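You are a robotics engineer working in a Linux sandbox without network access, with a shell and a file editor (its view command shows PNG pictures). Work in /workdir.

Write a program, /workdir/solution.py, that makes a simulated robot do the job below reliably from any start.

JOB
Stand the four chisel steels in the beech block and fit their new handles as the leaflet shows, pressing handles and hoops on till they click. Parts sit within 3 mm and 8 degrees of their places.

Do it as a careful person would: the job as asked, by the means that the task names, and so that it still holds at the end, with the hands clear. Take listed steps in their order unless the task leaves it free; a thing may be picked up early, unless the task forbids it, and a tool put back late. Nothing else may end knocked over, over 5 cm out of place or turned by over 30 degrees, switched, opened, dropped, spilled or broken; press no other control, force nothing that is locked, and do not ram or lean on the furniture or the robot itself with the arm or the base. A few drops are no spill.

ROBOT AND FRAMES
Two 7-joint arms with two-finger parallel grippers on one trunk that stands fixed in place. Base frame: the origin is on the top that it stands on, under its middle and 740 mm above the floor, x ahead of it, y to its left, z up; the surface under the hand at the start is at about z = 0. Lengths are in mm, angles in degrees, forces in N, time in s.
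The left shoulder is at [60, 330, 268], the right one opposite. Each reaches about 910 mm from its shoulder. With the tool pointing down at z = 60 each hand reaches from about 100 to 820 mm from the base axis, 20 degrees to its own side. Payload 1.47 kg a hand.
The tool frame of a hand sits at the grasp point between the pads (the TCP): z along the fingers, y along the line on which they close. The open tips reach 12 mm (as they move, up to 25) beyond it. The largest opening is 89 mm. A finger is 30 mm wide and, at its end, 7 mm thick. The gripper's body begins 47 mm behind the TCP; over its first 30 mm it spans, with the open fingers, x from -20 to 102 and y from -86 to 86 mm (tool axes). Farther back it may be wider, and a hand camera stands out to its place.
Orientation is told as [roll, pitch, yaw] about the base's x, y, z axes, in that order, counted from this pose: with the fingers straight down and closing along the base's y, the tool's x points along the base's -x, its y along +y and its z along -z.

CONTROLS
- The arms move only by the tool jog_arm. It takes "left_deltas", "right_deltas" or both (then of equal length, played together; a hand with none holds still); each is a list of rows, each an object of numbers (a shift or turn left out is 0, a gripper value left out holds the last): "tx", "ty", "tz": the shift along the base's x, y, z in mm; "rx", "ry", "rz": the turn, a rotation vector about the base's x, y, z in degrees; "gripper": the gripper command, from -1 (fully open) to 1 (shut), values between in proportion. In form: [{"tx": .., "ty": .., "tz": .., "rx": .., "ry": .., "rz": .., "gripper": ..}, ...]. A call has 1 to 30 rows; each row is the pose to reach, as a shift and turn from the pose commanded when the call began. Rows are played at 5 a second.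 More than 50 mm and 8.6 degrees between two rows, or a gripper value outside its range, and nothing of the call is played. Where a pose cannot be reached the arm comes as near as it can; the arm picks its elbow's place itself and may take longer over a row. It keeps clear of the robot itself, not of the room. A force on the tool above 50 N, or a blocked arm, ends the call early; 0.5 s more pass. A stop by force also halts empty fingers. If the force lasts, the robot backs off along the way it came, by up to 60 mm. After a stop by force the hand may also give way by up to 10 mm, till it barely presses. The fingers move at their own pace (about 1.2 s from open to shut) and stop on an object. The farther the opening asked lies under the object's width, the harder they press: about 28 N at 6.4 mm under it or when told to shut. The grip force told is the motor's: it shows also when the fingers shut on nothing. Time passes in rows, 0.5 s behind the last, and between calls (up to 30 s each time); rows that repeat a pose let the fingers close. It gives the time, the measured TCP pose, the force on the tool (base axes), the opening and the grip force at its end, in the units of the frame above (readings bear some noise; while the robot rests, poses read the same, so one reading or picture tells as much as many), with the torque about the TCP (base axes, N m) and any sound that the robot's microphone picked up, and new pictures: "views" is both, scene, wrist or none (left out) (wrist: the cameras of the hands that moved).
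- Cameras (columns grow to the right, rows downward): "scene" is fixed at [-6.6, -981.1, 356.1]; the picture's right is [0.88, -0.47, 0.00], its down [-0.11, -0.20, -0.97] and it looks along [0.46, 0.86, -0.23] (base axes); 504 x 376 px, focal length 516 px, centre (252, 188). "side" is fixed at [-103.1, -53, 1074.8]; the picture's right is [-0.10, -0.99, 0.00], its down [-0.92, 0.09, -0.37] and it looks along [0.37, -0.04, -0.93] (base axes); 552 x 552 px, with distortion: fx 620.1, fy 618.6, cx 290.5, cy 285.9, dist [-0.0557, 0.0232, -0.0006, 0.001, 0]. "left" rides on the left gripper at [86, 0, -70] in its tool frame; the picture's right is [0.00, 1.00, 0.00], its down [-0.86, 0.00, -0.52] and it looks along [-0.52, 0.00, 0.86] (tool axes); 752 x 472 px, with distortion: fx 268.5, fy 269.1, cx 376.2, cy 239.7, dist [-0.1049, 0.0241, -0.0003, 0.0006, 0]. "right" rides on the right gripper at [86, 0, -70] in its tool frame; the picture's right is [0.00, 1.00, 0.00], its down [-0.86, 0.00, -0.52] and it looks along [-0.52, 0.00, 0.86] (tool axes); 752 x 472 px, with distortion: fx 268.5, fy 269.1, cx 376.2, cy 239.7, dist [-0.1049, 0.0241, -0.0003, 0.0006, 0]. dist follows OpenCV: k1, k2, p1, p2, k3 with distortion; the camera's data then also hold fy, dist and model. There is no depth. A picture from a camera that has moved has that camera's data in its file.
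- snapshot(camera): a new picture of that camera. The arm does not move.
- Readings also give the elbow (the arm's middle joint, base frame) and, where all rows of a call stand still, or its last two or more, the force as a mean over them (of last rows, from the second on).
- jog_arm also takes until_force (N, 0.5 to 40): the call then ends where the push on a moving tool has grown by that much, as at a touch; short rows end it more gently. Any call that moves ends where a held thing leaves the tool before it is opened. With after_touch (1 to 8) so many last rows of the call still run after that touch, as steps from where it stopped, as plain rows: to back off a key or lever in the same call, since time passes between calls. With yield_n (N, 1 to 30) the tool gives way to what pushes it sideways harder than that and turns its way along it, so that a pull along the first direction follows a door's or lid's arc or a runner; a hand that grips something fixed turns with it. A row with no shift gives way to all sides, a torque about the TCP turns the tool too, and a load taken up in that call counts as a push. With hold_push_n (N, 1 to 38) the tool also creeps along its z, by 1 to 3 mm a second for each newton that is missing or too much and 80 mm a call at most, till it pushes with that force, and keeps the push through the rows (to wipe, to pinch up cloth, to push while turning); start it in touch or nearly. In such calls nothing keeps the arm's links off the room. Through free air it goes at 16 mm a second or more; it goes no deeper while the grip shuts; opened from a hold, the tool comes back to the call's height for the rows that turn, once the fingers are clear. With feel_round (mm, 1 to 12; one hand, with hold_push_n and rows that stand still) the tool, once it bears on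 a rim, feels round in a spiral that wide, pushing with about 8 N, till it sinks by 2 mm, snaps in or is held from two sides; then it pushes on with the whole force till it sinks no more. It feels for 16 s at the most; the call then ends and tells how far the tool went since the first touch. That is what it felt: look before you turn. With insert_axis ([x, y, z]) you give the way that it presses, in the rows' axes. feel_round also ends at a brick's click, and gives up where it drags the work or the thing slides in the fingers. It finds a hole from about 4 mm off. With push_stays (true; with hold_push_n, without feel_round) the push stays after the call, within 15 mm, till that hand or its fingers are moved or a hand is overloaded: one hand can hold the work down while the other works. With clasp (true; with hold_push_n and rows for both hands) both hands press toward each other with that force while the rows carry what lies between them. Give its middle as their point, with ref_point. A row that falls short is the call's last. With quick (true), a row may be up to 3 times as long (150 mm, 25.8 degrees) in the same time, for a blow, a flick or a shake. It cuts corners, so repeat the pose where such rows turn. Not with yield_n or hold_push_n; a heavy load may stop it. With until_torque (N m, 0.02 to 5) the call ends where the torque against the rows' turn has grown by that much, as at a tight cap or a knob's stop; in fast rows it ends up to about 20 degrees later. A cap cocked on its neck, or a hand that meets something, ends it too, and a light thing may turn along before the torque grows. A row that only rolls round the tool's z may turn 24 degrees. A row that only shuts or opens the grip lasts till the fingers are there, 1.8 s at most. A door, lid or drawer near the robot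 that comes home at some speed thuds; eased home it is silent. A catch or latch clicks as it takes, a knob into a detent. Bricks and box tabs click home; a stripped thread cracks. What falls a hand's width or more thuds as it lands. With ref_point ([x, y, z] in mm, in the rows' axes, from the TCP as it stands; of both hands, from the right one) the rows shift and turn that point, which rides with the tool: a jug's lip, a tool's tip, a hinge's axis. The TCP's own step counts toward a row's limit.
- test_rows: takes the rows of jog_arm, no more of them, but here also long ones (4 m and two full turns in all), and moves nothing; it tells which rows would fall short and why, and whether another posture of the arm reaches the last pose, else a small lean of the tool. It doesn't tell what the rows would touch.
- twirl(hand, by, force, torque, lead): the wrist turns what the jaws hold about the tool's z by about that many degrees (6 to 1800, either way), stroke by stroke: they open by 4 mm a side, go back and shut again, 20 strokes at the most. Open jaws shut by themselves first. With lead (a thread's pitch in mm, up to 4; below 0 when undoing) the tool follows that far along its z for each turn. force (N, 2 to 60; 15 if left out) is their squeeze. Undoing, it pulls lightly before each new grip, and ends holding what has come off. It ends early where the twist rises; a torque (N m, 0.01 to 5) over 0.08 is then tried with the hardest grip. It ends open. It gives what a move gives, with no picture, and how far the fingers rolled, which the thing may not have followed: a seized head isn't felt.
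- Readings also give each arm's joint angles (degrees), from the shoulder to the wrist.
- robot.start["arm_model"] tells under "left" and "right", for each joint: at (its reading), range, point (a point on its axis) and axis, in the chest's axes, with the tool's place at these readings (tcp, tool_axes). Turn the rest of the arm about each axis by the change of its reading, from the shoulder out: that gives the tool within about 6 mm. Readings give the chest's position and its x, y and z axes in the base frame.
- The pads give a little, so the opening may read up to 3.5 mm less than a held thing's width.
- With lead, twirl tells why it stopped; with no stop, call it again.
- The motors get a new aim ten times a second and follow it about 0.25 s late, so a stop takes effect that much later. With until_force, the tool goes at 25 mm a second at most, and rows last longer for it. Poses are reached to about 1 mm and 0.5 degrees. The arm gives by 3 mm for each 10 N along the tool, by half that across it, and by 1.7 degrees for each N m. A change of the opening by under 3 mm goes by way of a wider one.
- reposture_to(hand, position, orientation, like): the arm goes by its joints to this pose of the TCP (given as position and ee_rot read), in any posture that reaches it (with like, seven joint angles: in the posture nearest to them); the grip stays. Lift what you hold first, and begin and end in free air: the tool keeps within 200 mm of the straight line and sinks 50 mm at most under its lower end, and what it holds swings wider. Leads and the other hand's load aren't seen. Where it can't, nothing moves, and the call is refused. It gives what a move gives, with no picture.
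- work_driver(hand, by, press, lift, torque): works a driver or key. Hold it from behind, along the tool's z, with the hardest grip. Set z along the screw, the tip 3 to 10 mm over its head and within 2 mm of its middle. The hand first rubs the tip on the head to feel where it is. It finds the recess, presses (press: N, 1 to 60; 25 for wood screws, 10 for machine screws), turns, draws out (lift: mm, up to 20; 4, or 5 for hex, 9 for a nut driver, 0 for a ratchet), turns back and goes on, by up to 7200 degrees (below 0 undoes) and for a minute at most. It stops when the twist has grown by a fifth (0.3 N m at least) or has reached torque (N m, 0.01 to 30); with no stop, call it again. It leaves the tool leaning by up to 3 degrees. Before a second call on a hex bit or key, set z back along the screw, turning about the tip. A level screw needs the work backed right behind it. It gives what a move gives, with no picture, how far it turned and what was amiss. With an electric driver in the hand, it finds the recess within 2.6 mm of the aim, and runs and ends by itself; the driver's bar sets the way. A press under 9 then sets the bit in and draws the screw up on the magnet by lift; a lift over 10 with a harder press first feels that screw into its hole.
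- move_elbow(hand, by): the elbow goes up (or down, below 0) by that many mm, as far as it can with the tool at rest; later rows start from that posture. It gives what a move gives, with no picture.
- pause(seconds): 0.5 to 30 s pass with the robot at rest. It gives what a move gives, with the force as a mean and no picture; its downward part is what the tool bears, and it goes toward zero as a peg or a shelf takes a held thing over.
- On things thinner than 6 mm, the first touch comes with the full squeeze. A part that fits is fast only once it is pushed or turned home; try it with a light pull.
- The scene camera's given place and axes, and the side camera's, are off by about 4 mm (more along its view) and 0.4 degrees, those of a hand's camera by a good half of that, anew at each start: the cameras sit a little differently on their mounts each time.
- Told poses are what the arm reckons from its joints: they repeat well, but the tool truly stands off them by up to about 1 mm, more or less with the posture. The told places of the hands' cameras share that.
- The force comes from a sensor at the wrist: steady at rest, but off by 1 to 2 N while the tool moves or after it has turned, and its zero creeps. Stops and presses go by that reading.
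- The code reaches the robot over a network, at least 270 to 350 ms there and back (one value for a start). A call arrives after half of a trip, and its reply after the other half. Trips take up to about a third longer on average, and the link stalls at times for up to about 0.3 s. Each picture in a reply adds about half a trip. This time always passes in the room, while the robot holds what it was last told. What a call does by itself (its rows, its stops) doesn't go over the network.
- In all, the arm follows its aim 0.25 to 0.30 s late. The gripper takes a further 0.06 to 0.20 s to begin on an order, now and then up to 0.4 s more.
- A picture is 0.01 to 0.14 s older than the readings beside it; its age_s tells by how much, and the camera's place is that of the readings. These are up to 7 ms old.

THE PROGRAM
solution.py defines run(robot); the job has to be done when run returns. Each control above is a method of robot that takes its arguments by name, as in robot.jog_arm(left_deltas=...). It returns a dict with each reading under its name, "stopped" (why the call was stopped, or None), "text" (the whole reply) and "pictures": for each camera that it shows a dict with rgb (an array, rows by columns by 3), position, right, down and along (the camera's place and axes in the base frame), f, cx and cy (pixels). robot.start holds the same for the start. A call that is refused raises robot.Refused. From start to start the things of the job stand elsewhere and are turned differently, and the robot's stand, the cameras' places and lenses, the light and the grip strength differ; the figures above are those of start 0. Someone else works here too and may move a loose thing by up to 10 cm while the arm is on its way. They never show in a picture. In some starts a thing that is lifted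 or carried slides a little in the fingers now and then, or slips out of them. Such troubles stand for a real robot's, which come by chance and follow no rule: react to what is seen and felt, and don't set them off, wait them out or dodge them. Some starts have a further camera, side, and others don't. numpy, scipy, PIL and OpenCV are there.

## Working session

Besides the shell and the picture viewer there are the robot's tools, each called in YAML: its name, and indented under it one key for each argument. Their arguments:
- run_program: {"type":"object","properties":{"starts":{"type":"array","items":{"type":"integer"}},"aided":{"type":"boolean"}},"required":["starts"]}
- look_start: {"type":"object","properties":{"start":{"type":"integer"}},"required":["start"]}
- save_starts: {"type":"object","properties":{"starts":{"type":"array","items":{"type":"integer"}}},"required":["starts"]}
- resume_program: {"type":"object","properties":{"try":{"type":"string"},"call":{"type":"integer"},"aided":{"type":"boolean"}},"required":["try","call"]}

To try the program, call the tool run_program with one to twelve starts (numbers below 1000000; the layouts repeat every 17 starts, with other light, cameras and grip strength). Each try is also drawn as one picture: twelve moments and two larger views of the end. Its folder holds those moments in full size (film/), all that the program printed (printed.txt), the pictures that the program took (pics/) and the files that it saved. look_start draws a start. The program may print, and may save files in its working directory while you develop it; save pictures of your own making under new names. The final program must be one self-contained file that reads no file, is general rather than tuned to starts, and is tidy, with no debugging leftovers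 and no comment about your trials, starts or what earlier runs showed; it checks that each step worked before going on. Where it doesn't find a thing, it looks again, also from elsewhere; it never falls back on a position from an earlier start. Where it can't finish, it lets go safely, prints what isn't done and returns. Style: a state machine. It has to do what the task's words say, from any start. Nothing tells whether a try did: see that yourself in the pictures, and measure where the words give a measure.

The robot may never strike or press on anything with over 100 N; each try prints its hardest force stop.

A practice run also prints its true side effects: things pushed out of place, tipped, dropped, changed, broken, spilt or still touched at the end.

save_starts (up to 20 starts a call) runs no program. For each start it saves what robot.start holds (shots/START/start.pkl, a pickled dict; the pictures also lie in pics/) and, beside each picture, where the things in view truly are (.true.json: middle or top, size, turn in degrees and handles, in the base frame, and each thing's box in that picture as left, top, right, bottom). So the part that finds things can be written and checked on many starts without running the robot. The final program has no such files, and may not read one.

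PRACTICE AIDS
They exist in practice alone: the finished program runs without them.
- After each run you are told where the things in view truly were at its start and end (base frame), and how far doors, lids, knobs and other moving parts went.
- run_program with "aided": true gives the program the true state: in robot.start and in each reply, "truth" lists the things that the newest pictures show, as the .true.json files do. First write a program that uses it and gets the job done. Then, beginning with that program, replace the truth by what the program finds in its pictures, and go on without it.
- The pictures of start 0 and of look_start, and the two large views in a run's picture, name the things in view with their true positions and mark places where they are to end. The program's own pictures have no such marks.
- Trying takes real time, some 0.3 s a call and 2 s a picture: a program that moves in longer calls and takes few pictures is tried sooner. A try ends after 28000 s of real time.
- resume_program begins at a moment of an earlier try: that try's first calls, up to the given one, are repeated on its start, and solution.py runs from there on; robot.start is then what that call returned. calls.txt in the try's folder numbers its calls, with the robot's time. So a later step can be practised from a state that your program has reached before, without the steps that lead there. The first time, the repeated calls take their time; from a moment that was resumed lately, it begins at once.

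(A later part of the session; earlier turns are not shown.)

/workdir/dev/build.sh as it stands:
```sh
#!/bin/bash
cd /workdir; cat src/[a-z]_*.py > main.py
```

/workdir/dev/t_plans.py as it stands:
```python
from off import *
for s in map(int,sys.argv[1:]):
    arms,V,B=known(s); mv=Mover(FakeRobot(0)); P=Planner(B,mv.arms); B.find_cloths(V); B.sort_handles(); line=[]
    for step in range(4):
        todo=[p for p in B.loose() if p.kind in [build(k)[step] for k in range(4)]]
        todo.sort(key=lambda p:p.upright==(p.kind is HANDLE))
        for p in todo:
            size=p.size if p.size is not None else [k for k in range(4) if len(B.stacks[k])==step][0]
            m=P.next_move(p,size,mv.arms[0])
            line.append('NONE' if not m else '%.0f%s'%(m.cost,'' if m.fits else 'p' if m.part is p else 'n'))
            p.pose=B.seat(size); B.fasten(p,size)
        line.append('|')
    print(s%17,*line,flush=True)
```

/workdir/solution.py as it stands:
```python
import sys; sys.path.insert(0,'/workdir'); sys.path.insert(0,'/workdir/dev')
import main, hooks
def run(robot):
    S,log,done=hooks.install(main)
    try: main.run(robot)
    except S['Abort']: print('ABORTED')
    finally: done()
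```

```bash
cd /workdir; bash dev/build.sh; sed -n 1,420p main.py
```

```text
"""Stand four chisel steels in the beech block and fit their ferrules, handles and hoops.

Things are found by matching edge models to the pictures of the two wrist cameras.
Grasps and paths are planned over a height map of the bench, and a state machine
(class Job) moves one part at a time.  Lengths are in mm, angles in degrees.
"""
import collections
import contextlib
import functools
import itertools

import cv2
import numpy as np
from scipy.spatial.transform import Rotation

# ---------------------------------------------------------------- poses

UP = np.array([0.0, 0.0, 1.0])
POINTING_DOWN = np.diag([-1.0, 1.0, -1.0, 1.0])


def shift(x=0.0, y=0.0, z=0.0):
    """Translations as 4x4 poses; the arguments may be arrays."""
    offset = np.stack(np.broadcast_arrays(x, y, z), -1)
    poses = np.tile(np.eye(4), offset.shape[:-1] + (1, 1))
    poses[..., :3, 3] = offset
    return poses


def turn(x=0.0, y=0.0, z=0.0):
    """Turns by a rotation vector as 4x4 poses; the arguments may be arrays."""
    vector = np.stack(np.broadcast_arrays(x, y, z), -1)
    poses = np.tile(np.eye(4), vector.shape[:-1] + (1, 1))
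    matrices = Rotation.from_rotvec(vector.reshape(-1, 3), degrees=True).as_matrix()
    poses[..., :3, :3] = matrices.reshape(vector.shape[:-1] + (3, 3))
    return poses


def raised(poses, height):
    return shift(z=height) @ poses


def rotation_vector(poses):
    matrices = poses[..., :3, :3]
    vectors = Rotation.from_matrix(matrices.reshape(-1, 3, 3)).as_rotvec(degrees=True)
    return vectors.reshape(matrices.shape[:-1])


def inverse(poses):
    return np.linalg.inv(poses)


def rotated(poses, vectors):
    return vectors @ np.swapaxes(poses[..., :3, :3], -1, -2)


def placed(poses, points):
    return rotated(poses, points) + poses[..., None, :3, 3]


def origin(poses):
    return poses[..., :3, 3]


def length(vectors):
    return np.sqrt(np.einsum("...i,...i", vectors, vectors))


def heading(vectors):
    return np.degrees(np.arctan2(vectors[..., 1], vectors[..., 0]))


def lean(poses):
    """Angle between a pose's z axis and the vertical."""
    return np.degrees(np.arccos(np.clip(poses[..., 2, 2], -1, 1)))


def aligned(pose, target):
    """A pose brought onto a target's place and axis by the least turn."""
    axis = np.cross(pose[:3, 2], target[:3, 2])
    swing = turn(*np.degrees(np.arcsin(length(axis))) * axis / max(length(axis), 1e-9))
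    return shift(*origin(target)) @ swing @ shift(*-origin(pose)) @ pose


def wrapped(angle):
    return (angle + 180) % 360 - 180


def grid(*axes):
    """All combinations of the given values, one a row."""
    return np.array(list(itertools.product(*axes)), float)


def spaced(low, high, step):
    return np.linspace(low, high, int(np.ceil(abs(high - low) / step)) + 1)


def box_points(xs, ys, zs, step):
    """Points on the faces of a box."""
    points = grid(*(spaced(*span, step) for span in (xs, ys, zs)))
    on_face = (points == points.min(0)) | (points == points.max(0))
    return points[on_face.any(1)]


# ---------------------------------------------------------------- shapes

class Turned:
    """Edges of a body of revolution about z: its rims and its outline.

    profile: (radius, height) corners, running up the outside and down the inside.
    rims: {index of a corner: how plainly its rim shows}.
    """

    def __init__(self, profile, rims, step):
        self.profile = np.array(profile, float)
        rows = []
        for index, weight in rims.items():
            radius, height = self.profile[index]
            count = 2 * max(4, round(np.pi * radius / step))
            rows += [(radius, height, 0, 2 * np.pi * (k + 0.5) / count, 0,
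                      weight * 2 * np.pi * radius / count) for k in range(count)]
        for (r0, h0), (r1, h1) in zip(self.profile, self.profile[1:]):
            if h1 - h0 > 1.5:
                count = max(1, round((h1 - h0) / step))
                rows += [(r0 + (r1 - r0) * t, h0 + (h1 - h0) * t, (r1 - r0) / (h1 - h0), 0, side,
                          (h1 - h0) / count)
                         for t in (np.arange(count) + 0.5) / count for side in (-1, 1)]
        self.radius, self.height, self.slope, self.angle, self.side, self.weight = np.array(rows).T
        self.shows = self._visibility()

    def _locate(self, off_axis, above):
        cosine = (self.radius + self.slope * above) / np.maximum(off_axis, 1e-6)
        angle = np.where(self.side == 0, self.angle, self.side * np.arccos(np.clip(cosine, -1, 1)))
        return angle, (self.side == 0) | (np.abs(cosine) < 0.95)

    def _visibility(self):
        """Whether the body hides each sample, for lines of sight 0, 3, .. 180 degrees off z."""
        size = self.profile.max() + 15
        solid = np.zeros((int(10 * size) + 40,) * 2, np.uint8)
        cv2.fillPoly(solid, [np.round(10 * self.profile + 20).astype(np.int32)], 1)
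        solid[:, :20] = solid[:, 20:21]
        solid = cv2.erode(solid, np.ones((5, 5), np.uint8))
        reach = np.geomspace(0.5, size, 90)[:, None]
        table = []
        for polar in np.radians(np.arange(0, 181, 3)):
            angle, _ = self._locate(1e4 * np.sin(polar), 1e4 * np.cos(polar))
            radius = np.hypot(self.radius * np.cos(angle) + reach * np.sin(polar),
                              self.radius * np.sin(angle))
            cells = 10 * np.array([self.height + reach * np.cos(polar), radius]) + 20
            table.append(~solid[tuple(np.clip(cells, 0, len(solid) - 1).astype(int))].any(0))
        return np.array(table)

    def edges(self, eyes):
        off_axis, above = length(eyes[:, :2])[:, None], eyes[:, 2:] - self.height
        angle, exists = self._locate(off_axis, above)
        polar = np.degrees(np.arctan2(np.abs(off_axis - self.radius * np.cos(angle)), above))
        shows = exists & self.shows[np.round(polar / 3).astype(int), np.arange(len(self.radius))]
        angle = angle + np.radians(heading(eyes))[:, None]
        cos, sin, one = np.cos(angle), np.sin(angle), np.ones_like(angle)
        points = np.stack([self.radius * cos, self.radius * sin, self.height * one], -1)
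        along = np.where(self.side[:, None] == 0, np.stack([-sin, cos, 0 * one], -1),
                         np.stack([self.slope * cos, self.slope * sin, one], -1))
        return points, along * (self.weight * shows)[..., None]

    def surface(self):
        rings = []
        for low, high in zip(self.profile, np.roll(self.profile, -1, 0)):
            for t in spaced(0, 1, 2 / max(length(high - low), 2))[:-1]:
                radius, height = low + t * (high - low)
                angle = np.linspace(0, 2 * np.pi, 4 * int(radius) + 4, endpoint=False)
                rings.append(np.c_[radius * np.cos(angle), radius * np.sin(angle), 0 * angle + height])
        return np.vstack(rings)


class Faceted:
    """Edges of a convex solid given by two matching polygons, its lower and its upper face.

    creases: how plainly an edge between two visible faces shows.
    """

    def __init__(self, lower, upper, step, creases=1.0):
        self.lower, self.upper = np.array(lower, float), np.array(upper, float)
        self.creases = creases
        centre = (self.lower + self.upper).mean(0) / 2

        def outward(a, b, c):
            normal = np.cross(b - a, c - a)
            return normal * np.sign(normal @ (a - centre))

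        count = len(self.lower)
        sides = [outward(self.lower[k], self.lower[(k + 1) % count], self.upper[k]) for k in range(count)]
        lines = [(self.lower[k], self.upper[k], sides[k - 1], sides[k]) for k in range(count)]
        for face in (self.lower, self.upper):
            lines += [(face[k], face[(k + 1) % count], outward(*face[:3]), sides[k]) for k in range(count)]
        rows = []
        for a, b, first, second in lines:
            count = round(length(b - a) / step)
            rows += [(a + (b - a) * (k + 0.5) / count, (b - a) / count, first, second) for k in range(count)]
        self.points, self.along, self.first, self.second = np.swapaxes(rows, 0, 1)

    def edges(self, eyes):
        sight = eyes[:, None] - self.points
        facing = sum(((sight * normal).sum(-1) > 0).astype(int) for normal in (self.first, self.second))
        weight = np.array([0.0, 1.0, self.creases])[facing]
        return np.broadcast_to(self.points, sight.shape), self.along * weight[..., None]

    def surface(self):
        points = []
        for face in (self.lower, self.upper):
            middle = face.mean(0)
            for a, b in zip(face, np.roll(face, -1, 0)):
                rim = a + np.outer(spaced(0, 1, 1.4 / length(b - a)), b - a)
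                steps = spaced(0, 1, 1.4 / length(np.cross(middle - a, b - a)) * length(b - a))
                points.append((rim + steps[:, None, None] * (middle - rim)).reshape(-1, 3))
        return np.vstack(points)


def box(xs, ys, zs, step):
    corners = [(xs[0], ys[0]), (xs[1], ys[0]), (xs[1], ys[1]), (xs[0], ys[1])]
    return Faceted(*([(x, y, z) for x, y in corners] for z in zs), step)


class Shape:
    """A rigid thing made of pieces, each lifted along z by some amount."""

    def __init__(self, *pieces):
        self.pieces = [piece if isinstance(piece, tuple) else (piece, 0.0) for piece in pieces]
        self.centre = self.edges(np.full((1, 3), 500.0))[0].mean(1)

    def edges(self, eyes):
        """Edge points and their weighted directions, seen from eyes given in the shape's frame."""
        parts = [piece.edges(eyes - lift * UP) for piece, lift in self.pieces]
        points = [part[0] + lift * UP for part, (_, lift) in zip(parts, self.pieces)]
        return np.concatenate(points, 1), np.concatenate([part[1] for part in parts], 1)

    def surface(self):
        return np.vstack([piece.surface() + lift * UP for piece, lift in self.pieces])


BOARD_TOP, BLOCK_TOP, SLOT_FOOT, RACK_TOP, RACK_FOOT = 12.0, 70.0, 28.0, 54.0, 16.0
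BLADE_WIDTHS = (10, 16, 22, 30)
SLOT_Y = (117, 39, -39, -117)
RACK_SLOTS = ((135, 235), (55, 315), (135, 315), (55, 235))


def slot(y, width):
    return box((-3, 3), (y - width / 2 - 0.6, y + width / 2 + 0.6), (BLOCK_TOP - 1.1, BLOCK_TOP - 1), 3)


BLOCK = Shape(box((-32, 32), (-148, 148), (18, BLOCK_TOP), 8), box((-47.5, 47.5), (-157.5, 157.5), (12, 18), 12),
              *map(slot, SLOT_Y, BLADE_WIDTHS))
BOARD = Shape(box((-120, 180), (-390, 390), (0, BOARD_TOP), 14),
              box((41, 69), (205, 345), (BOARD_TOP, RACK_TOP), 8),
              box((121, 149), (205, 345), (BOARD_TOP, RACK_TOP), 8))
LEAFLET = Shape(box((0, 1), (-210, 210), (0, 297), 14), box((0, 1), (-200, -62), (42, 82), 6))  # and its darkest figure

HANDLE_BODY = Turned([(0, 0), (9.4, 0), (9.4, 14.4), (11.9, 14.4), (13.9, 23.5), (12.7, 32), (14.4, 46),
                      (15.3, 57), (15.8, 68), (15.3, 85), (13.6, 100), (11.2, 100), (11.2, 112),
                      (9.8, 114.5), (0, 114.5)], {1: 1, 3: 0.5, 10: 1, 11: 1, 13: 1}, 4)
HOOP_BODY = Turned([(12.8, 0), (13.8, 0), (13.8, 10), (12.7, 12.6), (11.5, 12.6), (11.5, 1.5)],
                   {0: 1, 1: 1, 3: 1, 4: 1}, 3.5)
FERRULE_BODY = Turned([(3.9, 0), (11.5, 0), (11.5, 16), (10, 16), (10, 1.5), (3.9, 1.5)],
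                      {1: 1, 2: 1, 3: 1, 4: 0.4, 5: 1}, 3)
SHANK = Turned([(0, 104), (4.5, 104), (9.4, 108.7), (9.4, 112), (3.3, 112), (3.3, 141.5), (1.3, 144),
                (0, 144)], {2: 0.7, 3: 1, 5: 0.5, 6: 2}, 3)


def blade(width):
    side = np.array([(2.5, 4.5, 104), (2.5, width / 2, 91), (2.5, width / 2, 8), (0.3, width / 2, 0)])
    face = np.vstack([side, side[::-1] * (1, -1, 1)])
    return Faceted(face * (-1, 1, 1), face, 4, creases=0.3)


def circle(radius, height):
    return placed(turn(z=np.arange(0, 360, 15)), np.array([[radius, 0, height]]))[:, 0]


FERRULE_MARKS = [(circle(10.7, 16), circle(8.5, 16), (0, 0, 1)), (circle(5.4, 0), circle(2.4, 0), (0, 0, -1))]


class Kind:
    """A sort of part: its shape, how it rests, where it is held and where it belongs.

    lying: its lean when it lies on a level surface.
    warmth: the range in which the log of its red over its blue lies.
    holds: (from height, to height, width, whether round) of the stretches that the pads may bear on.
    seat: the height of its foot over the steel's foot when it is fitted.
    entry: how far above its seat it first meets what it goes on or in.
    marks: what tells which way round it is, if its outline doesn't: points on either side of an edge,
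        and the way that the face with that edge looks.
    """

    def __init__(self, name, shape, lying, warmth, holds, seat, entry, size=None, clicks=False, marks=()):
        self.name, self.shape, self.lying, self.warmth = name, shape, lying, warmth
        self.holds, self.seat, self.entry, self.size, self.clicks = holds, seat, entry, size, clicks
        self.marks, self.is_steel = marks, size is not None
        self.points = shape.surface()
        self.height = self.points[:, 2].max()
        self.radius = length(self.points[:, :2]).max()
        self.is_ring = self.height < 20
        if self.is_ring:
            self.level, self.leaning = self.attitudes([0, 40, lying]), self.attitudes([20, 65])
        else:
            self.level = self.attitudes([lying - 7, lying, lying + 7] + [0] * (not self.is_steel))
            self.leaning = self.attitudes(lying + np.r_[-78:-13:8, 14:79:8])

    def has_warmth(self, warmth):
        return (self.warmth[0] < warmth) & (warmth < self.warmth[1])

    def attitudes(self, tilts):
        """Poses with the middle over the origin and the lowest point at height 0, and points along their undersides."""
        poses, undersides = [], []
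        for tilt in tilts:
            pose = turn(y=tilt) @ shift(z=-self.height / 2)
            pose = raised(pose, -placed(pose, self.points)[:, 2].min())
            points = placed(pose, self.points) * (1, 0, 1)
            stations = np.linspace(points[:, 0].min(), points[:, 0].max(), 12)[:, None]
            lowest = (points[:, 2] * np.sin(np.radians(tilt or 90)) + 3 * np.abs(points[:, 0] - stations)).argmin(1)
            spins = turn(z=np.arange(0, 360, 30 if self.is_ring else 7.5) if tilt else [0])
            poses.append(spins @ pose)
            undersides.append(placed(spins, points[lowest]))
        return np.concatenate(poses), np.concatenate(undersides)


STEELS = [Kind(f"{width} mm steel", Shape(blade(width), SHANK), 86, (-9, 0.3),
               [(115, 141, 6.6, True), (55, 90, width, False), (20, 55, width, False)], 0, BLOCK_TOP - SLOT_FOOT, size)
          for size, width in enumerate(BLADE_WIDTHS)]
FERRULE = Kind("ferrule", Shape(FERRULE_BODY), 90, (0.2, 9), [(0, 16, 23, True)], 112, 32, marks=FERRULE_MARKS)
HANDLE = Kind("handle", Shape(HANDLE_BODY), 88, (0.03, 9), [(60, 80, 31.6, True)], 114, 30, clicks=True)
HOOP = Kind("hoop", Shape(HOOP_BODY), 90, (-9, 0.2), [(0, 10, 27.6, True)], 214, 14.5, clicks=True)


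def build(size):
    """The kinds of part that make up one chisel, in the leaflet's order."""
    return [STEELS[size], FERRULE, HANDLE, HOOP]


class Part:
    """One loose or fitted part, with its pose as last seen and how well it was seen."""

    def __init__(self, kind, pose, score=0.0):
        self.kind, self.pose, self.score = kind, pose, score
        self.size = kind.size
        self.colour, self.refusals = np.zeros(3), [0] * 4
        self.fitted, self.failures, self.parkings, self.conviction = False, 0, 0, 0.0

    @property
    def middle(self):
        return placed(self.pose, self.kind.height / 2 * UP[None])[0]

    @property
    def points(self):
        return placed(self.pose, self.kind.points)

    @property
    def upright(self):
        return lean(self.pose) < 8

    def meets(self, other):
        """Whether the two would take up the same room."""
        if length(self.middle - other.middle) > (self.kind.height + other.kind.height) / 2 + 15:
            return False
        local = placed(inverse(other.pose), self.points[::5])
        inside = (length(local[:, :2]) < other.kind.radius - 2) & (local[:, 2] > 0) & (local[:, 2] < other.kind.height)
        return inside.mean() > 0.12 or length(self.middle - other.middle) < 12

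    def doubt(self, size):
        """Note that it would not click onto a chisel: it may be upside down, or belong on another."""
        self.conviction -= 0.08
        self.refusals[size] += 1

    def turned_over(self):
        half = self.kind.height / 2
        return self.pose @ shift(z=half) @ turn(y=180) @ shift(z=-half)

    def open_ends(self):
        """The ways in which those of its ends look that can be seen from above."""
        return [normal for normal in (self.pose[:3, 2], -self.pose[:3, 2]) if normal[2] > -0.3]

    def merit(self, views, hidden):
        """How well some pictures bear out that it is this way round."""
        total = 0.0 if self.kind.marks else self.score
        for view, (here, there, normal) in itertools.product(views, self.kind.marks):
            pairs = placed(self.pose, np.array([here, there]))
            sight = view.eye - pairs[0].mean(0)
            facing = rotated(self.pose, np.array(normal)) @ sight / length(sight)
            shown = view.sees(pairs[0]) & ~hidden(pairs[0], view.eye)
            if facing > 0.3 and shown.mean() > 0.5:
                levels = LOG_LEVELS[sample(view.rgb, view.project(pairs[:, shown]))]
                contrast = np.median(np.abs(levels[0] - levels[1]).mean(1))
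                total += facing * (140 / length(sight)) ** 2 * (min(contrast, 0.4) - 0.07)
        return total

    def read_colour(self, views, hidden):
        """Note its median log colour in the pictures that show it."""
        points = self.points[::7]
        levels = [LOG_LEVELS[sample(view.rgb, view.project(points))][view.sees(points) & ~hidden(points, view.eye)]
                  for view in views]
        self.colour = np.median(np.vstack(levels + [np.zeros(3)]), axis=0)

# ---------------------------------------------------------------- pictures

LOG_LEVELS = np.log(np.arange(256) + 25).astype(np.float32)
PLAIN_EDGE = 0.05
VIVID = np.float32(2.5 * np.eye(3) - 0.5)  # makes a change of hue count more than one of brightness
EDGE_BIAS = 0.7  # by how many pixels a whole outline may seem too wide or too narrow


def fingertip(width):
    """How far the fingertips reach beyond the TCP at this opening."""
    return np.sqrt(55 ** 2 - (width / 2 - 9) ** 2) - 29.5


def finger_boxes(width):
    """Boxes (x, y, z spans) round the pad, the knuckle and the link of the finger on the +y side."""
    half, tip = width / 2, fingertip(width)
    return [((-15, 15), (half, half + 8), (tip - 14, tip)),
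            ((-15, 15), (half, half + 12), (tip - 42, tip - 14)),
            ((-16, 16), (half, half + 20), (tip - 52, tip - 42)),
            ((-18, 18), (half, half + 33), (tip - 70, tip - 52)),
```

```bash
cd /workdir; bash dev/build.sh; python -m pyflakes main.py 2>&1 | head; awk 'length>120' main.py | wc -l; (time python dev/t_plans.py 34) 2>&1 | tail -25; cp main.py solution.py; python -c "import solution; print('ok')"
```

```text
python3.13: No module named pyflakes
10
0 0 1 1 10p | 1 1 5 1 | 19p 3 1 1 | 3 3 1 9p |

real	0m13.637s
user	0m13.689s
sys	0m0.172s
ok
```

run_program:
  starts: [194,195,196,197,198,199,200,201,202,203,204,207]

```text
start 194: the program ran to its end; ended at 1110 s after 479 calls; force stops 0; side effects: none; picture: runs/040_start194/film.png
truly, at the start (base frame, mm): narrow chisel steel middle [469.0, 135.0, 88.0], turned -90.0 degrees; brass ferrule middle [171.0, 86.0, 8.0], turned 127.0 degrees; medium chisel steel middle [389.0, 215.0, 88.0], turned -90.0 degrees; brass ferrule middle [525.0, 162.0, 13.0], turned 63.0 degrees; wide chisel steel middle [469.0, 215.0, 88.0], turned -90.0 degrees; brass ferrule middle [546.0, 209.0, 8.0], turned 68.0 degrees; broadest chisel steel middle [502.0, 301.0, 10.0], turned -99.0 degrees; brass ferrule middle [156.0, 203.0, 8.0], turned -20.0 degrees; ash handle middle [447.0, -117.0, 69.0], turned 76.0 degrees; steel hoop middle [220.0, -146.0, 18.0], turned -157.0 degrees; boxwood handle middle [464.0, -238.0, 69.0], turned 21.0 degrees; steel hoop middle [414.0, -284.0, 18.0], turned 89.0 degrees; stained handle middle [466.0, -59.0, 69.0], turned -174.0 degrees; steel hoop middle [208.0, -309.0, 14.0], turned 37.0 degrees; walnut handle middle [463.0, -183.0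, 69.0], turned 71.0 degrees; steel hoop middle [244.0, -484.0, 18.0], turned -121.0 degrees
truly, at the end (base frame, mm): narrow chisel steel middle [334.0, 17.0, 100.0], turned -90.0 degrees; brass ferrule middle [334.0, -139.0, 148.0], turned 81.0 degrees; medium chisel steel middle [335.0, -61.0, 100.0], turned -90.0 degrees; brass ferrule middle [335.0, -217.0, 148.0], turned -129.0 degrees; wide chisel steel middle [335.0, -139.0, 100.0], turned -90.0 degrees; brass ferrule middle [334.0, -61.0, 148.0], turned 22.0 degrees; broadest chisel steel middle [335.0, -217.0, 100.0], turned -90.0 degrees; brass ferrule middle [335.0, 17.0, 148.0], turned -17.0 degrees; ash handle middle [334.0, 17.0, 200.0], turned 107.0 degrees; steel hoop middle [335.0, -139.0, 249.0], turned -142.0 degrees; boxwood handle middle [335.0, -61.0, 200.0], turned 50.0 degrees; steel hoop middle [334.0, 17.0, 249.0], turned 136.0 degrees; stained handle middle [335.0, -139.0, 200.0], turned -174.0 degrees; steel hoop middle [335.0, -217.0, 249.0], turned -17.0 degrees; walnut handle middle [335.0, -217.0, 200.0], turned 70.0 degrees; steel hoop middle [335.0, -61.0, 249.0], turned -30.0 degrees
take: the fingers did not get hold of the 30 mm steel
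align: the 30 mm steel doesn't sit in the fingers as it should
the hoop stopped 12 mm short of its seat
All four chisels are fitted.

start 195: the program ran to its end; ended at 1140 s after 484 calls; force stops 0; side effects: none; picture: runs/040_start195/film.png
truly, at the start (base frame, mm): narrow chisel steel middle [419.0, 285.0, 88.0], turned -90.0 degrees; brass ferrule middle [201.0, 386.0, 20.0], turned -105.0 degrees; medium chisel steel middle [339.0, 365.0, 88.0], turned -90.0 degrees; brass ferrule middle [517.0, 371.0, 8.0], turned -27.0 degrees; wide chisel steel middle [419.0, 365.0, 88.0], turned -90.0 degrees; brass ferrule middle [340.0, 417.0, 20.0], turned 70.0 degrees; broadest chisel steel middle [405.0, 484.0, 12.0], turned 11.0 degrees; brass ferrule middle [420.0, 216.0, 20.0], turned 94.0 degrees; ash handle middle [139.0, 66.0, 57.0], turned 143.0 degrees; steel hoop middle [200.0, 8.0, 18.0], turned 154.0 degrees; boxwood handle middle [413.0, -89.0, 69.0], turned 180.0 degrees; steel hoop middle [84.0, -210.0, 6.0], turned 93.0 degrees; stained handle middle [370.0, -198.0, 69.0], turned -174.0 degrees; steel hoop middle [334.0, -144.0, 18.0], turned -40.0 degrees; walnut handle middle [452.0, -331.0, 69.0], turned -146.0 degrees; steel hoop middle [216.0, -348.0, 14.0], turned 32.0 degrees
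truly, at the end (base frame, mm): narrow chisel steel middle [284.0, 167.0, 100.0], turned -90.0 degrees; brass ferrule middle [284.0, 89.0, 148.0], turned 179.0 degrees; medium chisel steel middle [284.0, 89.0, 100.0], turned -90.0 degrees; brass ferrule middle [285.0, 11.0, 148.0], turned -87.0 degrees; wide chisel steel middle [284.0, 11.0, 100.0], turned -90.0 degrees; brass ferrule middle [285.0, 167.0, 148.0], turned 11.0 degrees; broadest chisel steel middle [284.0, -67.0, 100.0], turned -90.0 degrees; brass ferrule middle [284.0, -68.0, 148.0], turned 48.0 degrees; ash handle middle [284.0, 167.0, 200.0], turned 173.0 degrees; steel hoop middle [284.0, 89.0, 249.0], turned 168.0 degrees; boxwood handle middle [284.0, 89.0, 200.0], turned -165.0 degrees; steel hoop middle [284.0, 11.0, 249.0], turned 63.0 degrees; stained handle middle [284.0, 11.0, 200.0], turned 155.0 degrees; steel hoop middle [284.0, 167.0, 249.0], turned -10.0 degrees; walnut handle middle [284.0, -67.0, 200.0], turned -40.0 degrees; steel hoop middle [284.0, -67.0, 249.0], turned 10.0 degrees
a ferrule is not where it was
align: slot 3 doesn't show as it should
align: slot 4 doesn't show as it should
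the hoop stopped 14 mm short of its seat
All four chisels are fitted.

start 196: the program ran to its end; ended at 945 s after 408 calls; force stops 0; side effects: none; picture: runs/040_start196/film.png
truly, at the start (base frame, mm): narrow chisel steel middle [469.0, 385.0, 88.0], turned -90.0 degrees; brass ferrule middle [201.0, 119.0, 8.0], turned -102.0 degrees; medium chisel steel middle [389.0, 465.0, 88.0], turned -90.0 degrees; brass ferrule middle [397.0, 536.0, 20.0], turned -118.0 degrees; wide chisel steel middle [469.0, 465.0, 88.0], turned -90.0 degrees; brass ferrule middle [163.0, 367.0, 8.0], turned 171.0 degrees; broadest chisel steel middle [434.0, 217.0, 21.0], turned 133.0 degrees; brass ferrule middle [533.0, 464.0, 8.0], turned -45.0 degrees; ash handle middle [326.0, -194.0, 69.0], turned 3.0 degrees; steel hoop middle [125.0, 211.0, 6.0], turned -14.0 degrees; boxwood handle middle [432.0, 136.0, 69.0], turned 58.0 degrees; steel hoop middle [436.0, -295.0, 6.0], turned 178.0 degrees; stained handle middle [329.0, -49.0, 69.0], turned 54.0 degrees; steel hoop middle [229.0, 68.0, 18.0], turned -89.0 degrees; walnut handle middle [174.0, 64.0, 57.0], turned 57.0 degrees; steel hoop middle [412.0, -143.0, 18.0], turned 38.0 degrees
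truly, at the end (base frame, mm): narrow chisel steel middle [336.0, 267.0, 100.0], turned -90.0 degrees; brass ferrule middle [335.0, 111.0, 148.0], turned -86.0 degrees; medium chisel steel middle [334.0, 189.0, 100.0], turned -90.0 degrees; brass ferrule middle [333.0, 33.0, 148.0], turned 169.0 degrees; wide chisel steel middle [336.0, 111.0, 100.0], turned -90.0 degrees; brass ferrule middle [336.0, 268.0, 148.0], turned 137.0 degrees; broadest chisel steel middle [334.0, 33.0, 100.0], turned -90.0 degrees; brass ferrule middle [334.0, 189.0, 148.0], turned -90.0 degrees; ash handle middle [336.0, 267.0, 200.0], turned 45.0 degrees; steel hoop middle [333.0, 189.0, 249.0], turned 17.0 degrees; boxwood handle middle [334.0, 189.0, 200.0], turned 59.0 degrees; steel hoop middle [336.0, 111.0, 249.0], turned -121.0 degrees; stained handle middle [336.0, 111.0, 200.0], turned 55.0 degrees; steel hoop middle [333.0, 33.0, 249.0], turned -75.0 degrees; walnut handle middle [333.0, 33.0, 200.0], turned 72.0 degrees; steel hoop middle [337.0, 267.0, 249.0], turned 81.0 degrees
All four chisels are fitted.

start 197: the program ran to its end; ended at 1390 s after 627 calls; force stops 0; side effects: none; picture: runs/040_start197/film.png
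truly, at the start (base frame, mm): narrow chisel steel middle [471.0, 135.0, 88.0], turned -90.0 degrees; brass ferrule middle [283.0, 252.0, 20.0], turned -26.0 degrees; medium chisel steel middle [391.0, 215.0, 88.0], turned -90.0 degrees; brass ferrule middle [530.0, 298.0, 11.0], turned -53.0 degrees; wide chisel steel middle [471.0, 215.0, 88.0], turned -90.0 degrees; brass ferrule middle [344.0, 165.0, 20.0], turned 178.0 degrees; broadest chisel steel middle [457.0, 272.0, 19.0], turned 70.0 degrees; brass ferrule middle [227.0, -107.0, 20.0], turned 174.0 degrees; ash handle middle [461.0, -72.0, 69.0], turned -42.0 degrees; steel hoop middle [117.0, -199.0, 6.0], turned -2.0 degrees; boxwood handle middle [531.0, -418.0, 57.0], turned -19.0 degrees; steel hoop middle [336.0, -487.0, 18.0], turned 87.0 degrees; stained handle middle [385.0, -371.0, 69.0], turned -39.0 degrees; steel hoop middle [450.0, -471.0, 18.0], turned -66.0 degrees; walnut handle middle [486.0, -290.0, 69.0], turned -179.0 degrees; steel hoop middle [418.0, -179.0, 18.0], turned -126.0 degrees
truly, at the end (base frame, mm): narrow chisel steel middle [335.0, 17.0, 100.0], turned -90.0 degrees; brass ferrule middle [335.0, 17.0, 148.0], turned -38.0 degrees; medium chisel steel middle [335.0, -61.0, 100.0], turned -90.0 degrees; brass ferrule middle [335.0, -217.0, 148.0], turned 44.0 degrees; wide chisel steel middle [335.0, -139.0, 100.0], turned -90.0 degrees; brass ferrule middle [334.0, -61.0, 148.0], turned 148.0 degrees; broadest chisel steel middle [335.0, -217.0, 100.0], turned -90.0 degrees; brass ferrule middle [334.0, -139.0, 148.0], turned -171.0 degrees; ash handle middle [335.0, 17.0, 200.0], turned -25.0 degrees; steel hoop middle [334.0, -217.0, 249.0], turned -45.0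 degrees; boxwood handle middle [334.0, -61.0, 200.0], turned 41.0 degrees; steel hoop middle [334.0, -139.0, 249.0], turned 148.0 degrees; stained handle middle [334.0, -139.0, 200.0], turned 6.0 degrees; steel hoop middle [334.0, -61.0, 249.0], turned -8.0 degrees; walnut handle middle [335.0, -217.0, 200.0], turned -164.0 degrees; steel hoop middle [335.0, 17.0, 249.0], turned -95.0 degrees
take: the left arm was stopped: stopped in row 4 (left hand): the held thing left the tool; the commanded pose is now the measured one
a 30 mm steel is not where it was
align: the 30 mm steel doesn't sit in the fingers as it should
the 30 mm steel stopped 16 mm short of its seat
the 30 mm steel stopped 14 mm short of its seat
the 30 mm steel stopped 14 mm short of its seat
the 30 mm steel stopped 38 mm short of its seat
the 30 mm steel stopped 39 mm short of its seat
the 30 mm steel stopped 5 mm short of its seat
the 30 mm steel stopped 14 mm short of its seat
the 30 mm steel stopped 38 mm short of its seat
insert: the 30 mm steel won't go on
All four chisels are fitted.

start 198: the program ran to its end; ended at 1109 s after 480 calls; force stops 0; side effects: none; picture: runs/040_start198/film.png
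truly, at the start (base frame, mm): narrow chisel steel middle [419.0, 235.0, 88.0], turned -90.0 degrees; brass ferrule middle [191.0, 9.0, 20.0], turned 144.0 degrees; medium chisel steel middle [339.0, 315.0, 88.0], turned -90.0 degrees; brass ferrule middle [124.0, 137.0, 8.0], turned 48.0 degrees; wide chisel steel middle [419.0, 315.0, 88.0], turned -90.0 degrees; brass ferrule middle [293.0, 333.0, 20.0], turned -56.0 degrees; broadest chisel steel middle [220.0, 314.0, 19.0], turned 49.0 degrees; brass ferrule middle [405.0, 13.0, 20.0], turned -100.0 degrees; ash handle middle [133.0, 12.0, 57.0], turned -115.0 degrees; steel hoop middle [271.0, -384.0, 18.0], turned -6.0 degrees; boxwood handle middle [393.0, -143.0, 69.0], turned -118.0 degrees; steel hoop middle [202.0, -343.0, 18.0], turned 97.0 degrees; stained handle middle [393.0, -34.0, 69.0], turned -23.0 degrees; steel hoop middle [173.0, -122.0, 18.0], turned -38.0 degrees; walnut handle middle [514.0, -297.0, 57.0], turned -109.0 degrees; steel hoop middle [420.0, -433.0, 6.0], turned -30.0 degrees
truly, at the end (base frame, mm): narrow chisel steel middle [285.0, 117.0, 100.0], turned -90.0 degrees; brass ferrule middle [285.0, 117.0, 148.0], turned 174.0 degrees; medium chisel steel middle [286.0, 39.0, 100.0], turned -90.0 degrees; brass ferrule middle [284.0, -117.0, 148.0], turned 2.0 degrees; wide chisel steel middle [284.0, -38.0, 100.0], turned -90.0 degrees; brass ferrule middle [286.0, 39.0, 148.0], turned -118.0 degrees; broadest chisel steel middle [284.0, -117.0, 100.0], turned 90.0 degrees; brass ferrule middle [285.0, -38.0, 148.0], turned -114.0 degrees; ash handle middle [285.0, 117.0, 200.0], turned -84.0 degrees; steel hoop middle [284.0, -117.0, 249.0], turned 54.0 degrees;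 boxwood handle middle [286.0, 39.0, 200.0], turned -78.0 degrees; steel hoop middle [286.0, 117.0, 249.0], turned 127.0 degrees; stained handle middle [284.0, -38.0, 200.0], turned -38.0 degrees; steel hoop middle [284.0, -38.0, 249.0], turned -30.0 degrees; walnut handle middle [284.0, -117.0, 200.0], turned -64.0 degrees; steel hoop middle [286.0, 39.0, 249.0], turned 44.0 degrees
carry: the right arm was stopped: stopped in row 13 (right hand): the held thing left the tool; the commanded pose is now the measured one
a 30 mm steel is not where it was
align: the 30 mm steel doesn't sit in the fingers as it should
All four chisels are fitted.

start 199: the program ran to its end; ended at 1123 s after 487 calls; force stops 0; side effects: none; picture: runs/040_start199/film.png
truly, at the start (base frame, mm): narrow chisel steel middle [469.0, 335.0, 88.0], turned -90.0 degrees; brass ferrule middle [169.0, 424.0, 8.0], turned -46.0 degrees; medium chisel steel middle [389.0, 415.0, 88.0], turned -90.0 degrees; brass ferrule middle [179.0, 149.0, 8.0], turned 9.0 degrees; wide chisel steel middle [469.0, 415.0, 88.0], turned -90.0 degrees; brass ferrule middle [448.0, 505.0, 8.0], turned 106.0 degrees; broadest chisel steel middle [441.0, 238.0, 19.0], turned 36.0 degrees; brass ferrule middle [512.0, 319.0, 20.0], turned 20.0 degrees; ash handle middle [226.0, 79.0, 69.0], turned 1.0 degrees; steel hoop middle [256.0, -250.0, 18.0], turned -142.0 degrees; boxwood handle middle [442.0, -31.0, 69.0], turned 120.0 degrees; steel hoop middle [231.0, -81.0, 18.0], turned -101.0 degrees; stained handle middle [161.0, -179.0, 57.0], turned 12.0 degrees; steel hoop middle [141.0, 82.0, 6.0], turned -118.0 degrees; walnut handle middle [470.0, 81.0, 69.0], turned -49.0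 degrees; steel hoop middle [204.0, 29.0, 13.0], turned -95.0 degrees
truly, at the end (base frame, mm): narrow chisel steel middle [334.0, 218.0, 100.0], turned -90.0 degrees; brass ferrule middle [333.0, 218.0, 148.0], turned -110.0 degrees; medium chisel steel middle [334.0, 139.0, 100.0], turned -90.0 degrees; brass ferrule middle [335.0, -17.0, 148.0], turned -20.0 degrees; wide chisel steel middle [334.0, 61.0, 100.0], turned -90.0 degrees; brass ferrule middle [334.0, 139.0, 148.0], turned 45.0 degrees; broadest chisel steel middle [336.0, -17.0, 100.0], turned 90.0 degrees; brass ferrule middle [334.0, 61.0, 148.0], turned -25.0 degrees; ash handle middle [333.0, 218.0, 200.0], turned 27.0 degrees; steel hoop middle [333.0, 139.0, 249.0], turned -53.0 degrees; boxwood handle middle [333.0, 139.0, 200.0], turned 133.0 degrees; steel hoop middle [333.0, 218.0, 249.0], turned -101.0 degrees; stained handle middle [333.0, 61.0, 200.0], turned -76.0 degrees; steel hoop middle [332.0, 61.0, 249.0], turned -147.0 degrees; walnut handle middle [336.0, -17.0, 200.0], turned -64.0 degrees; steel hoop middle [336.0, -17.0, 249.0], turned -83.0 degrees
approach: the right arm can't get there
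All four chisels are fitted.

start 200: the program ran to its end; ended at 1212 s after 526 calls; force stops 0; side effects: none; picture: runs/040_start200/film.png
truly, at the start (base frame, mm): narrow chisel steel middle [469.0, 335.0, 88.0], turned -90.0 degrees; brass ferrule middle [185.0, 388.0, 8.0], turned -116.0 degrees; medium chisel steel middle [389.0, 415.0, 88.0], turned -90.0 degrees; brass ferrule middle [285.0, 447.0, 20.0], turned -110.0 degrees; wide chisel steel middle [469.0, 415.0, 88.0], turned -90.0 degrees; brass ferrule middle [205.0, 118.0, 14.0], turned -52.0 degrees; broadest chisel steel middle [487.0, 29.0, 19.0], turned -27.0 degrees; brass ferrule middle [445.0, 112.0, 20.0], turned 49.0 degrees; ash handle middle [510.0, -61.0, 69.0], turned 7.0 degrees; steel hoop middle [223.0, -293.0, 14.0], turned 100.0 degrees; boxwood handle middle [187.0, -103.0, 57.0], turned -29.0 degrees; steel hoop middle [485.0, -242.0, 18.0], turned -1.0 degrees; stained handle middle [175.0, 82.0, 19.0], turned -67.0 degrees; steel hoop middle [330.0, -255.0, 18.0], turned -171.0 degrees; walnut handle middle [324.0, -311.0, 57.0], turned 14.0 degrees; steel hoop middle [237.0, -20.0, 18.0], turned -26.0 degrees
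truly, at the end (base frame, mm): narrow chisel steel middle [334.0, 217.0, 100.0], turned -90.0 degrees; brass ferrule middle [334.0, 61.0, 148.0], turned 168.0 degrees; medium chisel steel middle [336.0, 139.0, 100.0], turned -90.0 degrees; brass ferrule middle [334.0, 217.0, 148.0], turned -156.0 degrees; wide chisel steel middle [334.0, 61.0, 100.0], turned -90.0 degrees; brass ferrule middle [335.0, -17.0, 148.0], turned -135.0 degrees; broadest chisel steel middle [336.0, -17.0, 100.0], turned -90.0 degrees; brass ferrule middle [336.0, 138.0, 148.0], turned 49.0 degrees; ash handle middle [334.0, 217.0, 200.0], turned 38.0 degrees; steel hoop middle [336.0, -17.0, 249.0], turned 38.0 degrees; boxwood handle middle [336.0, 139.0, 200.0], turned 16.0 degrees; steel hoop middle [337.0, 139.0, 249.0], turned 43.0 degrees; stained handle middle [333.0, 61.0, 200.0], turned -75.0 degrees; steel hoop middle [334.0, 217.0, 249.0], turned -126.0 degrees; walnut handle middle [336.0, -17.0, 200.0], turned 59.0 degrees; steel hoop middle [333.0, 61.0, 249.0], turned -26.0 degrees
All four chisels are fitted.

start 201: the program ran to its end; ended at 1072 s after 475 calls; force stops 0; side effects: none; picture: runs/040_start201/film.png
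truly, at the start (base frame, mm): narrow chisel steel middle [419.0, 85.0, 88.0], turned -90.0 degrees; brass ferrule middle [139.0, -60.0, 8.0], turned 141.0 degrees; medium chisel steel middle [339.0, 165.0, 88.0], turned -90.0 degrees; brass ferrule middle [268.0, 251.0, 13.0], turned -150.0 degrees; wide chisel steel middle [419.0, 165.0, 88.0], turned -90.0 degrees; brass ferrule middle [334.0, 214.0, 20.0], turned 8.0 degrees; broadest chisel steel middle [161.0, -141.0, 15.0], turned -142.0 degrees; brass ferrule middle [429.0, -159.0, 20.0], turned -139.0 degrees; ash handle middle [368.0, -326.0, 69.0], turned -43.0 degrees; steel hoop middle [107.0, -123.0, 6.0], turned -10.0 degrees; boxwood handle middle [371.0, -176.0, 69.0], turned 133.0 degrees; stained handle middle [371.0, -256.0, 69.0], turned 46.0 degrees; steel hoop middle [456.0, -270.0, 18.0], turned -14.0 degrees; walnut handle middle [224.0, -527.0, 69.0], turned 82.0 degrees; steel hoop middle [378.0, -119.0, 18.0], turned 12.0 degrees; beech handling block middle [285.0, -150.0, 41.0], turned -90.0 degrees
truly, at the end (base frame, mm): narrow chisel steel middle [286.0, -33.0, 100.0], turned -90.0 degrees; brass ferrule middle [286.0, -189.0, 148.0], turned 98.0 degrees; medium chisel steel middle [285.0, -111.0, 100.0], turned -90.0 degrees; brass ferrule middle [285.0, -266.0, 148.0], turned 159.0 degrees; wide chisel steel middle [286.0, -189.0, 100.0], turned -90.0 degrees; brass ferrule middle [286.0, -33.0, 148.0], turned -22.0 degrees; broadest chisel steel middle [285.0, -267.0, 100.0], turned -90.0 degrees; brass ferrule middle [285.0, -111.0, 148.0], turned -123.0 degrees; ash handle middle [286.0, -33.0, 200.0], turned 1.0 degrees; steel hoop middle [284.0, -111.0, 249.0], turned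 6.0 degrees; boxwood handle middle [284.0, -111.0, 200.0], turned 149.0 degrees; steel hoop middle [288.0, -189.0, 249.0], turned -173.0 degrees; stained handle middle [287.0, -189.0, 200.0], turned 61.0 degrees; steel hoop middle [284.0, -267.0, 249.0], turned -13.0 degrees; walnut handle middle [284.0, -267.0, 200.0], turned 97.0 degrees; steel hoop middle [286.0, -33.0, 249.0], turned 27.0 degrees
All four chisels are fitted.

start 202: the program ran to its end; ended at 982 s after 435 calls; force stops 0; side effects: none; picture: runs/040_start202/film.png
truly, at the start (base frame, mm): narrow chisel steel middle [469.0, 185.0, 88.0], turned -90.0 degrees; brass ferrule middle [175.0, 50.0, 8.0], turned 91.0 degrees; medium chisel steel middle [389.0, 265.0, 88.0], turned -90.0 degrees; brass ferrule middle [166.0, 225.0, 8.0], turned -95.0 degrees; wide chisel steel middle [469.0, 265.0, 88.0], turned -90.0 degrees; brass ferrule middle [332.0, 138.0, 20.0], turned 177.0 degrees; broadest chisel steel middle [318.0, 277.0, 21.0], turned -162.0 degrees; brass ferrule middle [201.0, 285.0, 8.0], turned -17.0 degrees; ash handle middle [220.0, -233.0, 69.0], turned -63.0 degrees; steel hoop middle [508.0, -55.0, 18.0], turned -61.0 degrees; boxwood handle middle [232.0, -434.0, 69.0], turned -16.0 degrees; steel hoop middle [139.0, -103.0, 6.0], turned 72.0 degrees; stained handle middle [500.0, 45.0, 69.0], turned 80.0 degrees; steel hoop middle [235.0, 8.0, 18.0], turned -23.0 degrees; walnut handle middle [573.0, -501.0, 15.0], turned -81.0 degrees; steel hoop middle [328.0, -454.0, 6.0], turned -167.0 degrees
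truly, at the end (base frame, mm): narrow chisel steel middle [334.0, 67.0, 100.0], turned -90.0 degrees; brass ferrule middle [335.0, -167.0, 148.0], turned 93.0 degrees; medium chisel steel middle [334.0, -11.0, 100.0], turned -90.0 degrees; brass ferrule middle [334.0, -11.0, 148.0], turned -95.0 degrees; wide chisel steel middle [334.0, -89.0, 100.0], turned -91.0 degrees; brass ferrule middle [334.0, 68.0, 148.0], turned 162.0 degrees; broadest chisel steel middle [334.0, -167.0, 100.0], turned 90.0 degrees; brass ferrule middle [334.0, -89.0, 148.0], turned -64.0 degrees; ash handle middle [334.0, 67.0, 200.0], turned -33.0 degrees; steel hoop middle [334.0, -167.0, 249.0], turned -60.0 degrees; boxwood handle middle [334.0, -11.0, 200.0], turned 14.0 degrees; steel hoop middle [333.0, -89.0, 249.0], turned 102.0 degrees; stained handle middle [333.0, -89.0, 200.0], turned 49.0 degrees; steel hoop middle [334.0, 67.0, 249.0], turned -9.0 degrees; walnut handle middle [334.0, -167.0, 200.0], turned -61.0 degrees; steel hoop middle [334.0, -11.0, 249.0], turned -92.0 degrees
align: the 30 mm steel doesn't sit in the fingers as it should
All four chisels are fitted.

start 203: the program ran to its end; ended at 1049 s after 467 calls; force stops 0; side effects: none; picture: runs/040_start203/film.png
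truly, at the start (base frame, mm): narrow chisel steel middle [419.0, 285.0, 88.0], turned -90.0 degrees; brass ferrule middle [278.0, 430.0, 20.0], turned 158.0 degrees; medium chisel steel middle [339.0, 365.0, 88.0], turned -90.0 degrees; brass ferrule middle [399.0, 161.0, 20.0], turned 119.0 degrees; wide chisel steel middle [419.0, 365.0, 88.0], turned -90.0 degrees; brass ferrule middle [248.0, 324.0, 20.0], turned -38.0 degrees; broadest chisel steel middle [569.0, 433.0, 7.0], turned -52.0 degrees; brass ferrule middle [130.0, 88.0, 8.0], turned -4.0 degrees; ash handle middle [281.0, -196.0, 69.0], turned -175.0 degrees; steel hoop middle [158.0, 2.0, 14.0], turned -103.0 degrees; boxwood handle middle [43.0, -96.0, 15.0], turned 139.0 degrees; steel hoop middle [426.0, -64.0, 18.0], turned 118.0 degrees; stained handle middle [380.0, -332.0, 69.0], turned -33.0 degrees; steel hoop middle [379.0, 115.0, 18.0], turned -19.0 degrees; walnut handle middle [205.0, -323.0, 27.0], turned 96.0 degrees; steel hoop middle [556.0, -208.0, 6.0], turned 122.0 degrees
truly, at the end (base frame, mm): narrow chisel steel middle [286.0, 167.0, 100.0], turned -90.0 degrees; brass ferrule middle [285.0, -68.0, 148.0], turned 67.0 degrees; medium chisel steel middle [286.0, 89.0, 100.0], turned -90.0 degrees; brass ferrule middle [286.0, 167.0, 148.0], turned 106.0 degrees; wide chisel steel middle [284.0, 11.0, 100.0], turned -90.0 degrees; broadest chisel steel middle [284.0, -67.0, 100.0], turned -90.0 degrees; brass ferrule middle [285.0, 11.0, 148.0], turned -34.0 degrees; ash handle middle [286.0, 167.0, 200.0], turned -145.0 degrees; steel hoop middle [284.0, -67.0, 249.0], turned -153.0 degrees; boxwood handle middle [286.0, 89.0, 200.0], turned 61.0 degrees; steel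 hoop middle [287.0, 89.0, 249.0], turned 148.0 degrees; stained handle middle [284.0, 11.0, 200.0], turned 28.0 degrees; steel hoop middle [287.0, 167.0, 249.0], turned -19.0 degrees; walnut handle middle [284.0, -67.0, 200.0], turned -164.0 degrees; steel hoop middle [284.0, 11.0, 249.0], turned 167.0 degrees; yellow polishing cloth middle [361.0, 597.0, 17.0], its own corners [[396.0, 572.0, 1.0], [436.0, 640.0, 2.0], [255.0, 658.0, 1.0], [359.0, 479.0, 1.0]], 32% lying open
carry: no way found for the right arm
All four chisels are fitted.

start 204: the program ran to its end; ended at 1140 s after 485 calls; force stops 0; side effects: none; picture: runs/040_start204/film.png
truly, at the start (base frame, mm): narrow chisel steel middle [469.0, 135.0, 88.0], turned -90.0 degrees; brass ferrule middle [468.0, 275.0, 20.0], turned -151.0 degrees; medium chisel steel middle [389.0, 215.0, 88.0], turned -90.0 degrees; brass ferrule middle [503.0, 96.0, 20.0], turned 45.0 degrees; wide chisel steel middle [469.0, 215.0, 88.0], turned -90.0 degrees; brass ferrule middle [233.0, -12.0, 20.0], turned -133.0 degrees; broadest chisel steel middle [483.0, 26.0, 19.0], turned -176.0 degrees; brass ferrule middle [166.0, 217.0, 8.0], turned -59.0 degrees; ash handle middle [351.0, -335.0, 69.0], turned -56.0 degrees; steel hoop middle [434.0, -87.0, 18.0], turned -14.0 degrees; boxwood handle middle [482.0, -314.0, 69.0], turned 111.0 degrees; steel hoop middle [523.0, -434.0, 14.0], turned -63.0 degrees; stained handle middle [158.0, -248.0, 15.0], turned -92.0 degrees; steel hoop middle [323.0, -442.0, 18.0], turned -139.0 degrees; walnut handle middle [259.0, -429.0, 69.0], turned 76.0 degrees; steel hoop middle [243.0, -140.0, 18.0], turned 48.0 degrees
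truly, at the end (base frame, mm): narrow chisel steel middle [336.0, 17.0, 100.0], turned -90.0 degrees; brass ferrule middle [334.0, -218.0, 148.0], turned 149.0 degrees; medium chisel steel middle [336.0, -60.0, 100.0], turned -90.0 degrees; brass ferrule middle [335.0, -138.0, 148.0], turned 17.0 degrees; wide chisel steel middle [336.0, -139.0, 100.0], turned -90.0 degrees; brass ferrule middle [336.0, 17.0, 148.0], turned -147.0 degrees; broadest chisel steel middle [334.0, -217.0, 100.0], turned -90.0 degrees; brass ferrule middle [336.0, -61.0, 148.0], turned -73.0 degrees; ash handle middle [336.0, 17.0, 200.0], turned -11.0 degrees; steel hoop middle [336.0, -60.0, 249.0], turned 0.0 degrees; boxwood handle middle [336.0, -60.0, 200.0], turned 157.0 degrees; steel hoop middle [333.0, -217.0, 249.0], turned 52.0 degrees; stained handle middle [336.0, -139.0, 200.0], turned 151.0 degrees; steel hoop middle [336.0, 17.0, 249.0], turned -63.0 degrees; walnut handle middle [334.0, -217.0, 200.0], turned 75.0 degrees; steel hoop middle [336.0, -139.0, 249.0], turned 63.0 degrees
a handle is not where it was
All four chisels are fitted.

start 207: the program ran to its end; ended at 1116 s after 488 calls; force stops 0; side effects: none; picture: runs/040_start207/film.png
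truly, at the start (base frame, mm): narrow chisel steel middle [469.0, 235.0, 88.0], turned -90.0 degrees; brass ferrule middle [526.0, 243.0, 14.0], turned -76.0 degrees; medium chisel steel middle [389.0, 315.0, 88.0], turned -90.0 degrees; brass ferrule middle [217.0, 329.0, 20.0], turned 4.0 degrees; wide chisel steel middle [469.0, 315.0, 88.0], turned -90.0 degrees; brass ferrule middle [427.0, 365.0, 20.0], turned 178.0 degrees; broadest chisel steel middle [249.0, 96.0, 20.0], turned -148.0 degrees; brass ferrule middle [491.0, 109.0, 20.0], turned 115.0 degrees; ash handle middle [443.0, -261.0, 69.0], turned -43.0 degrees; steel hoop middle [251.0, -444.0, 6.0], turned 114.0 degrees; boxwood handle middle [218.0, -109.0, 69.0], turned -164.0 degrees; steel hoop middle [398.0, -429.0, 6.0], turned 4.0 degrees; stained handle middle [293.0, -238.0, 69.0], turned -29.0 degrees; steel hoop middle [461.0, -85.0, 18.0], turned 143.0 degrees; walnut handle middle [472.0, -371.0, 69.0], turned -118.0 degrees; steel hoop middle [463.0, -142.0, 18.0], turned 94.0 degrees
truly, at the end (base frame, mm): narrow chisel steel middle [334.0, 117.0, 100.0], turned -90.0 degrees; brass ferrule middle [336.0, -117.0, 148.0], turned -150.0 degrees; medium chisel steel middle [336.0, 39.0, 100.0], turned -90.0 degrees; brass ferrule middle [335.0, -39.0, 148.0], turned -56.0 degrees; wide chisel steel middle [334.0, -39.0, 100.0], turned -90.0 degrees; brass ferrule middle [334.0, 117.0, 148.0], turned 134.0 degrees; broadest chisel steel middle [336.0, -117.0, 100.0], turned -90.0 degrees; brass ferrule middle [336.0, 38.0, 148.0], turned 99.0 degrees; ash handle middle [334.0, 117.0, 200.0], turned 2.0 degrees; steel hoop middle [334.0, -39.0, 249.0], turned -171.0 degrees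; boxwood handle middle [336.0, 39.0, 200.0], turned -177.0 degrees; steel hoop middle [336.0, -117.0, 249.0], turned -129.0 degrees; stained handle middle [334.0, -39.0, 200.0], turned -13.0 degrees; steel hoop middle [336.0, 39.0, 249.0], turned 158.0 degrees; walnut handle middle [336.0, -117.0, 200.0], turned -73.0 degrees; steel hoop middle [334.0, 117.0, 249.0], turned 125.0 degrees
All four chisels are fitted.
```

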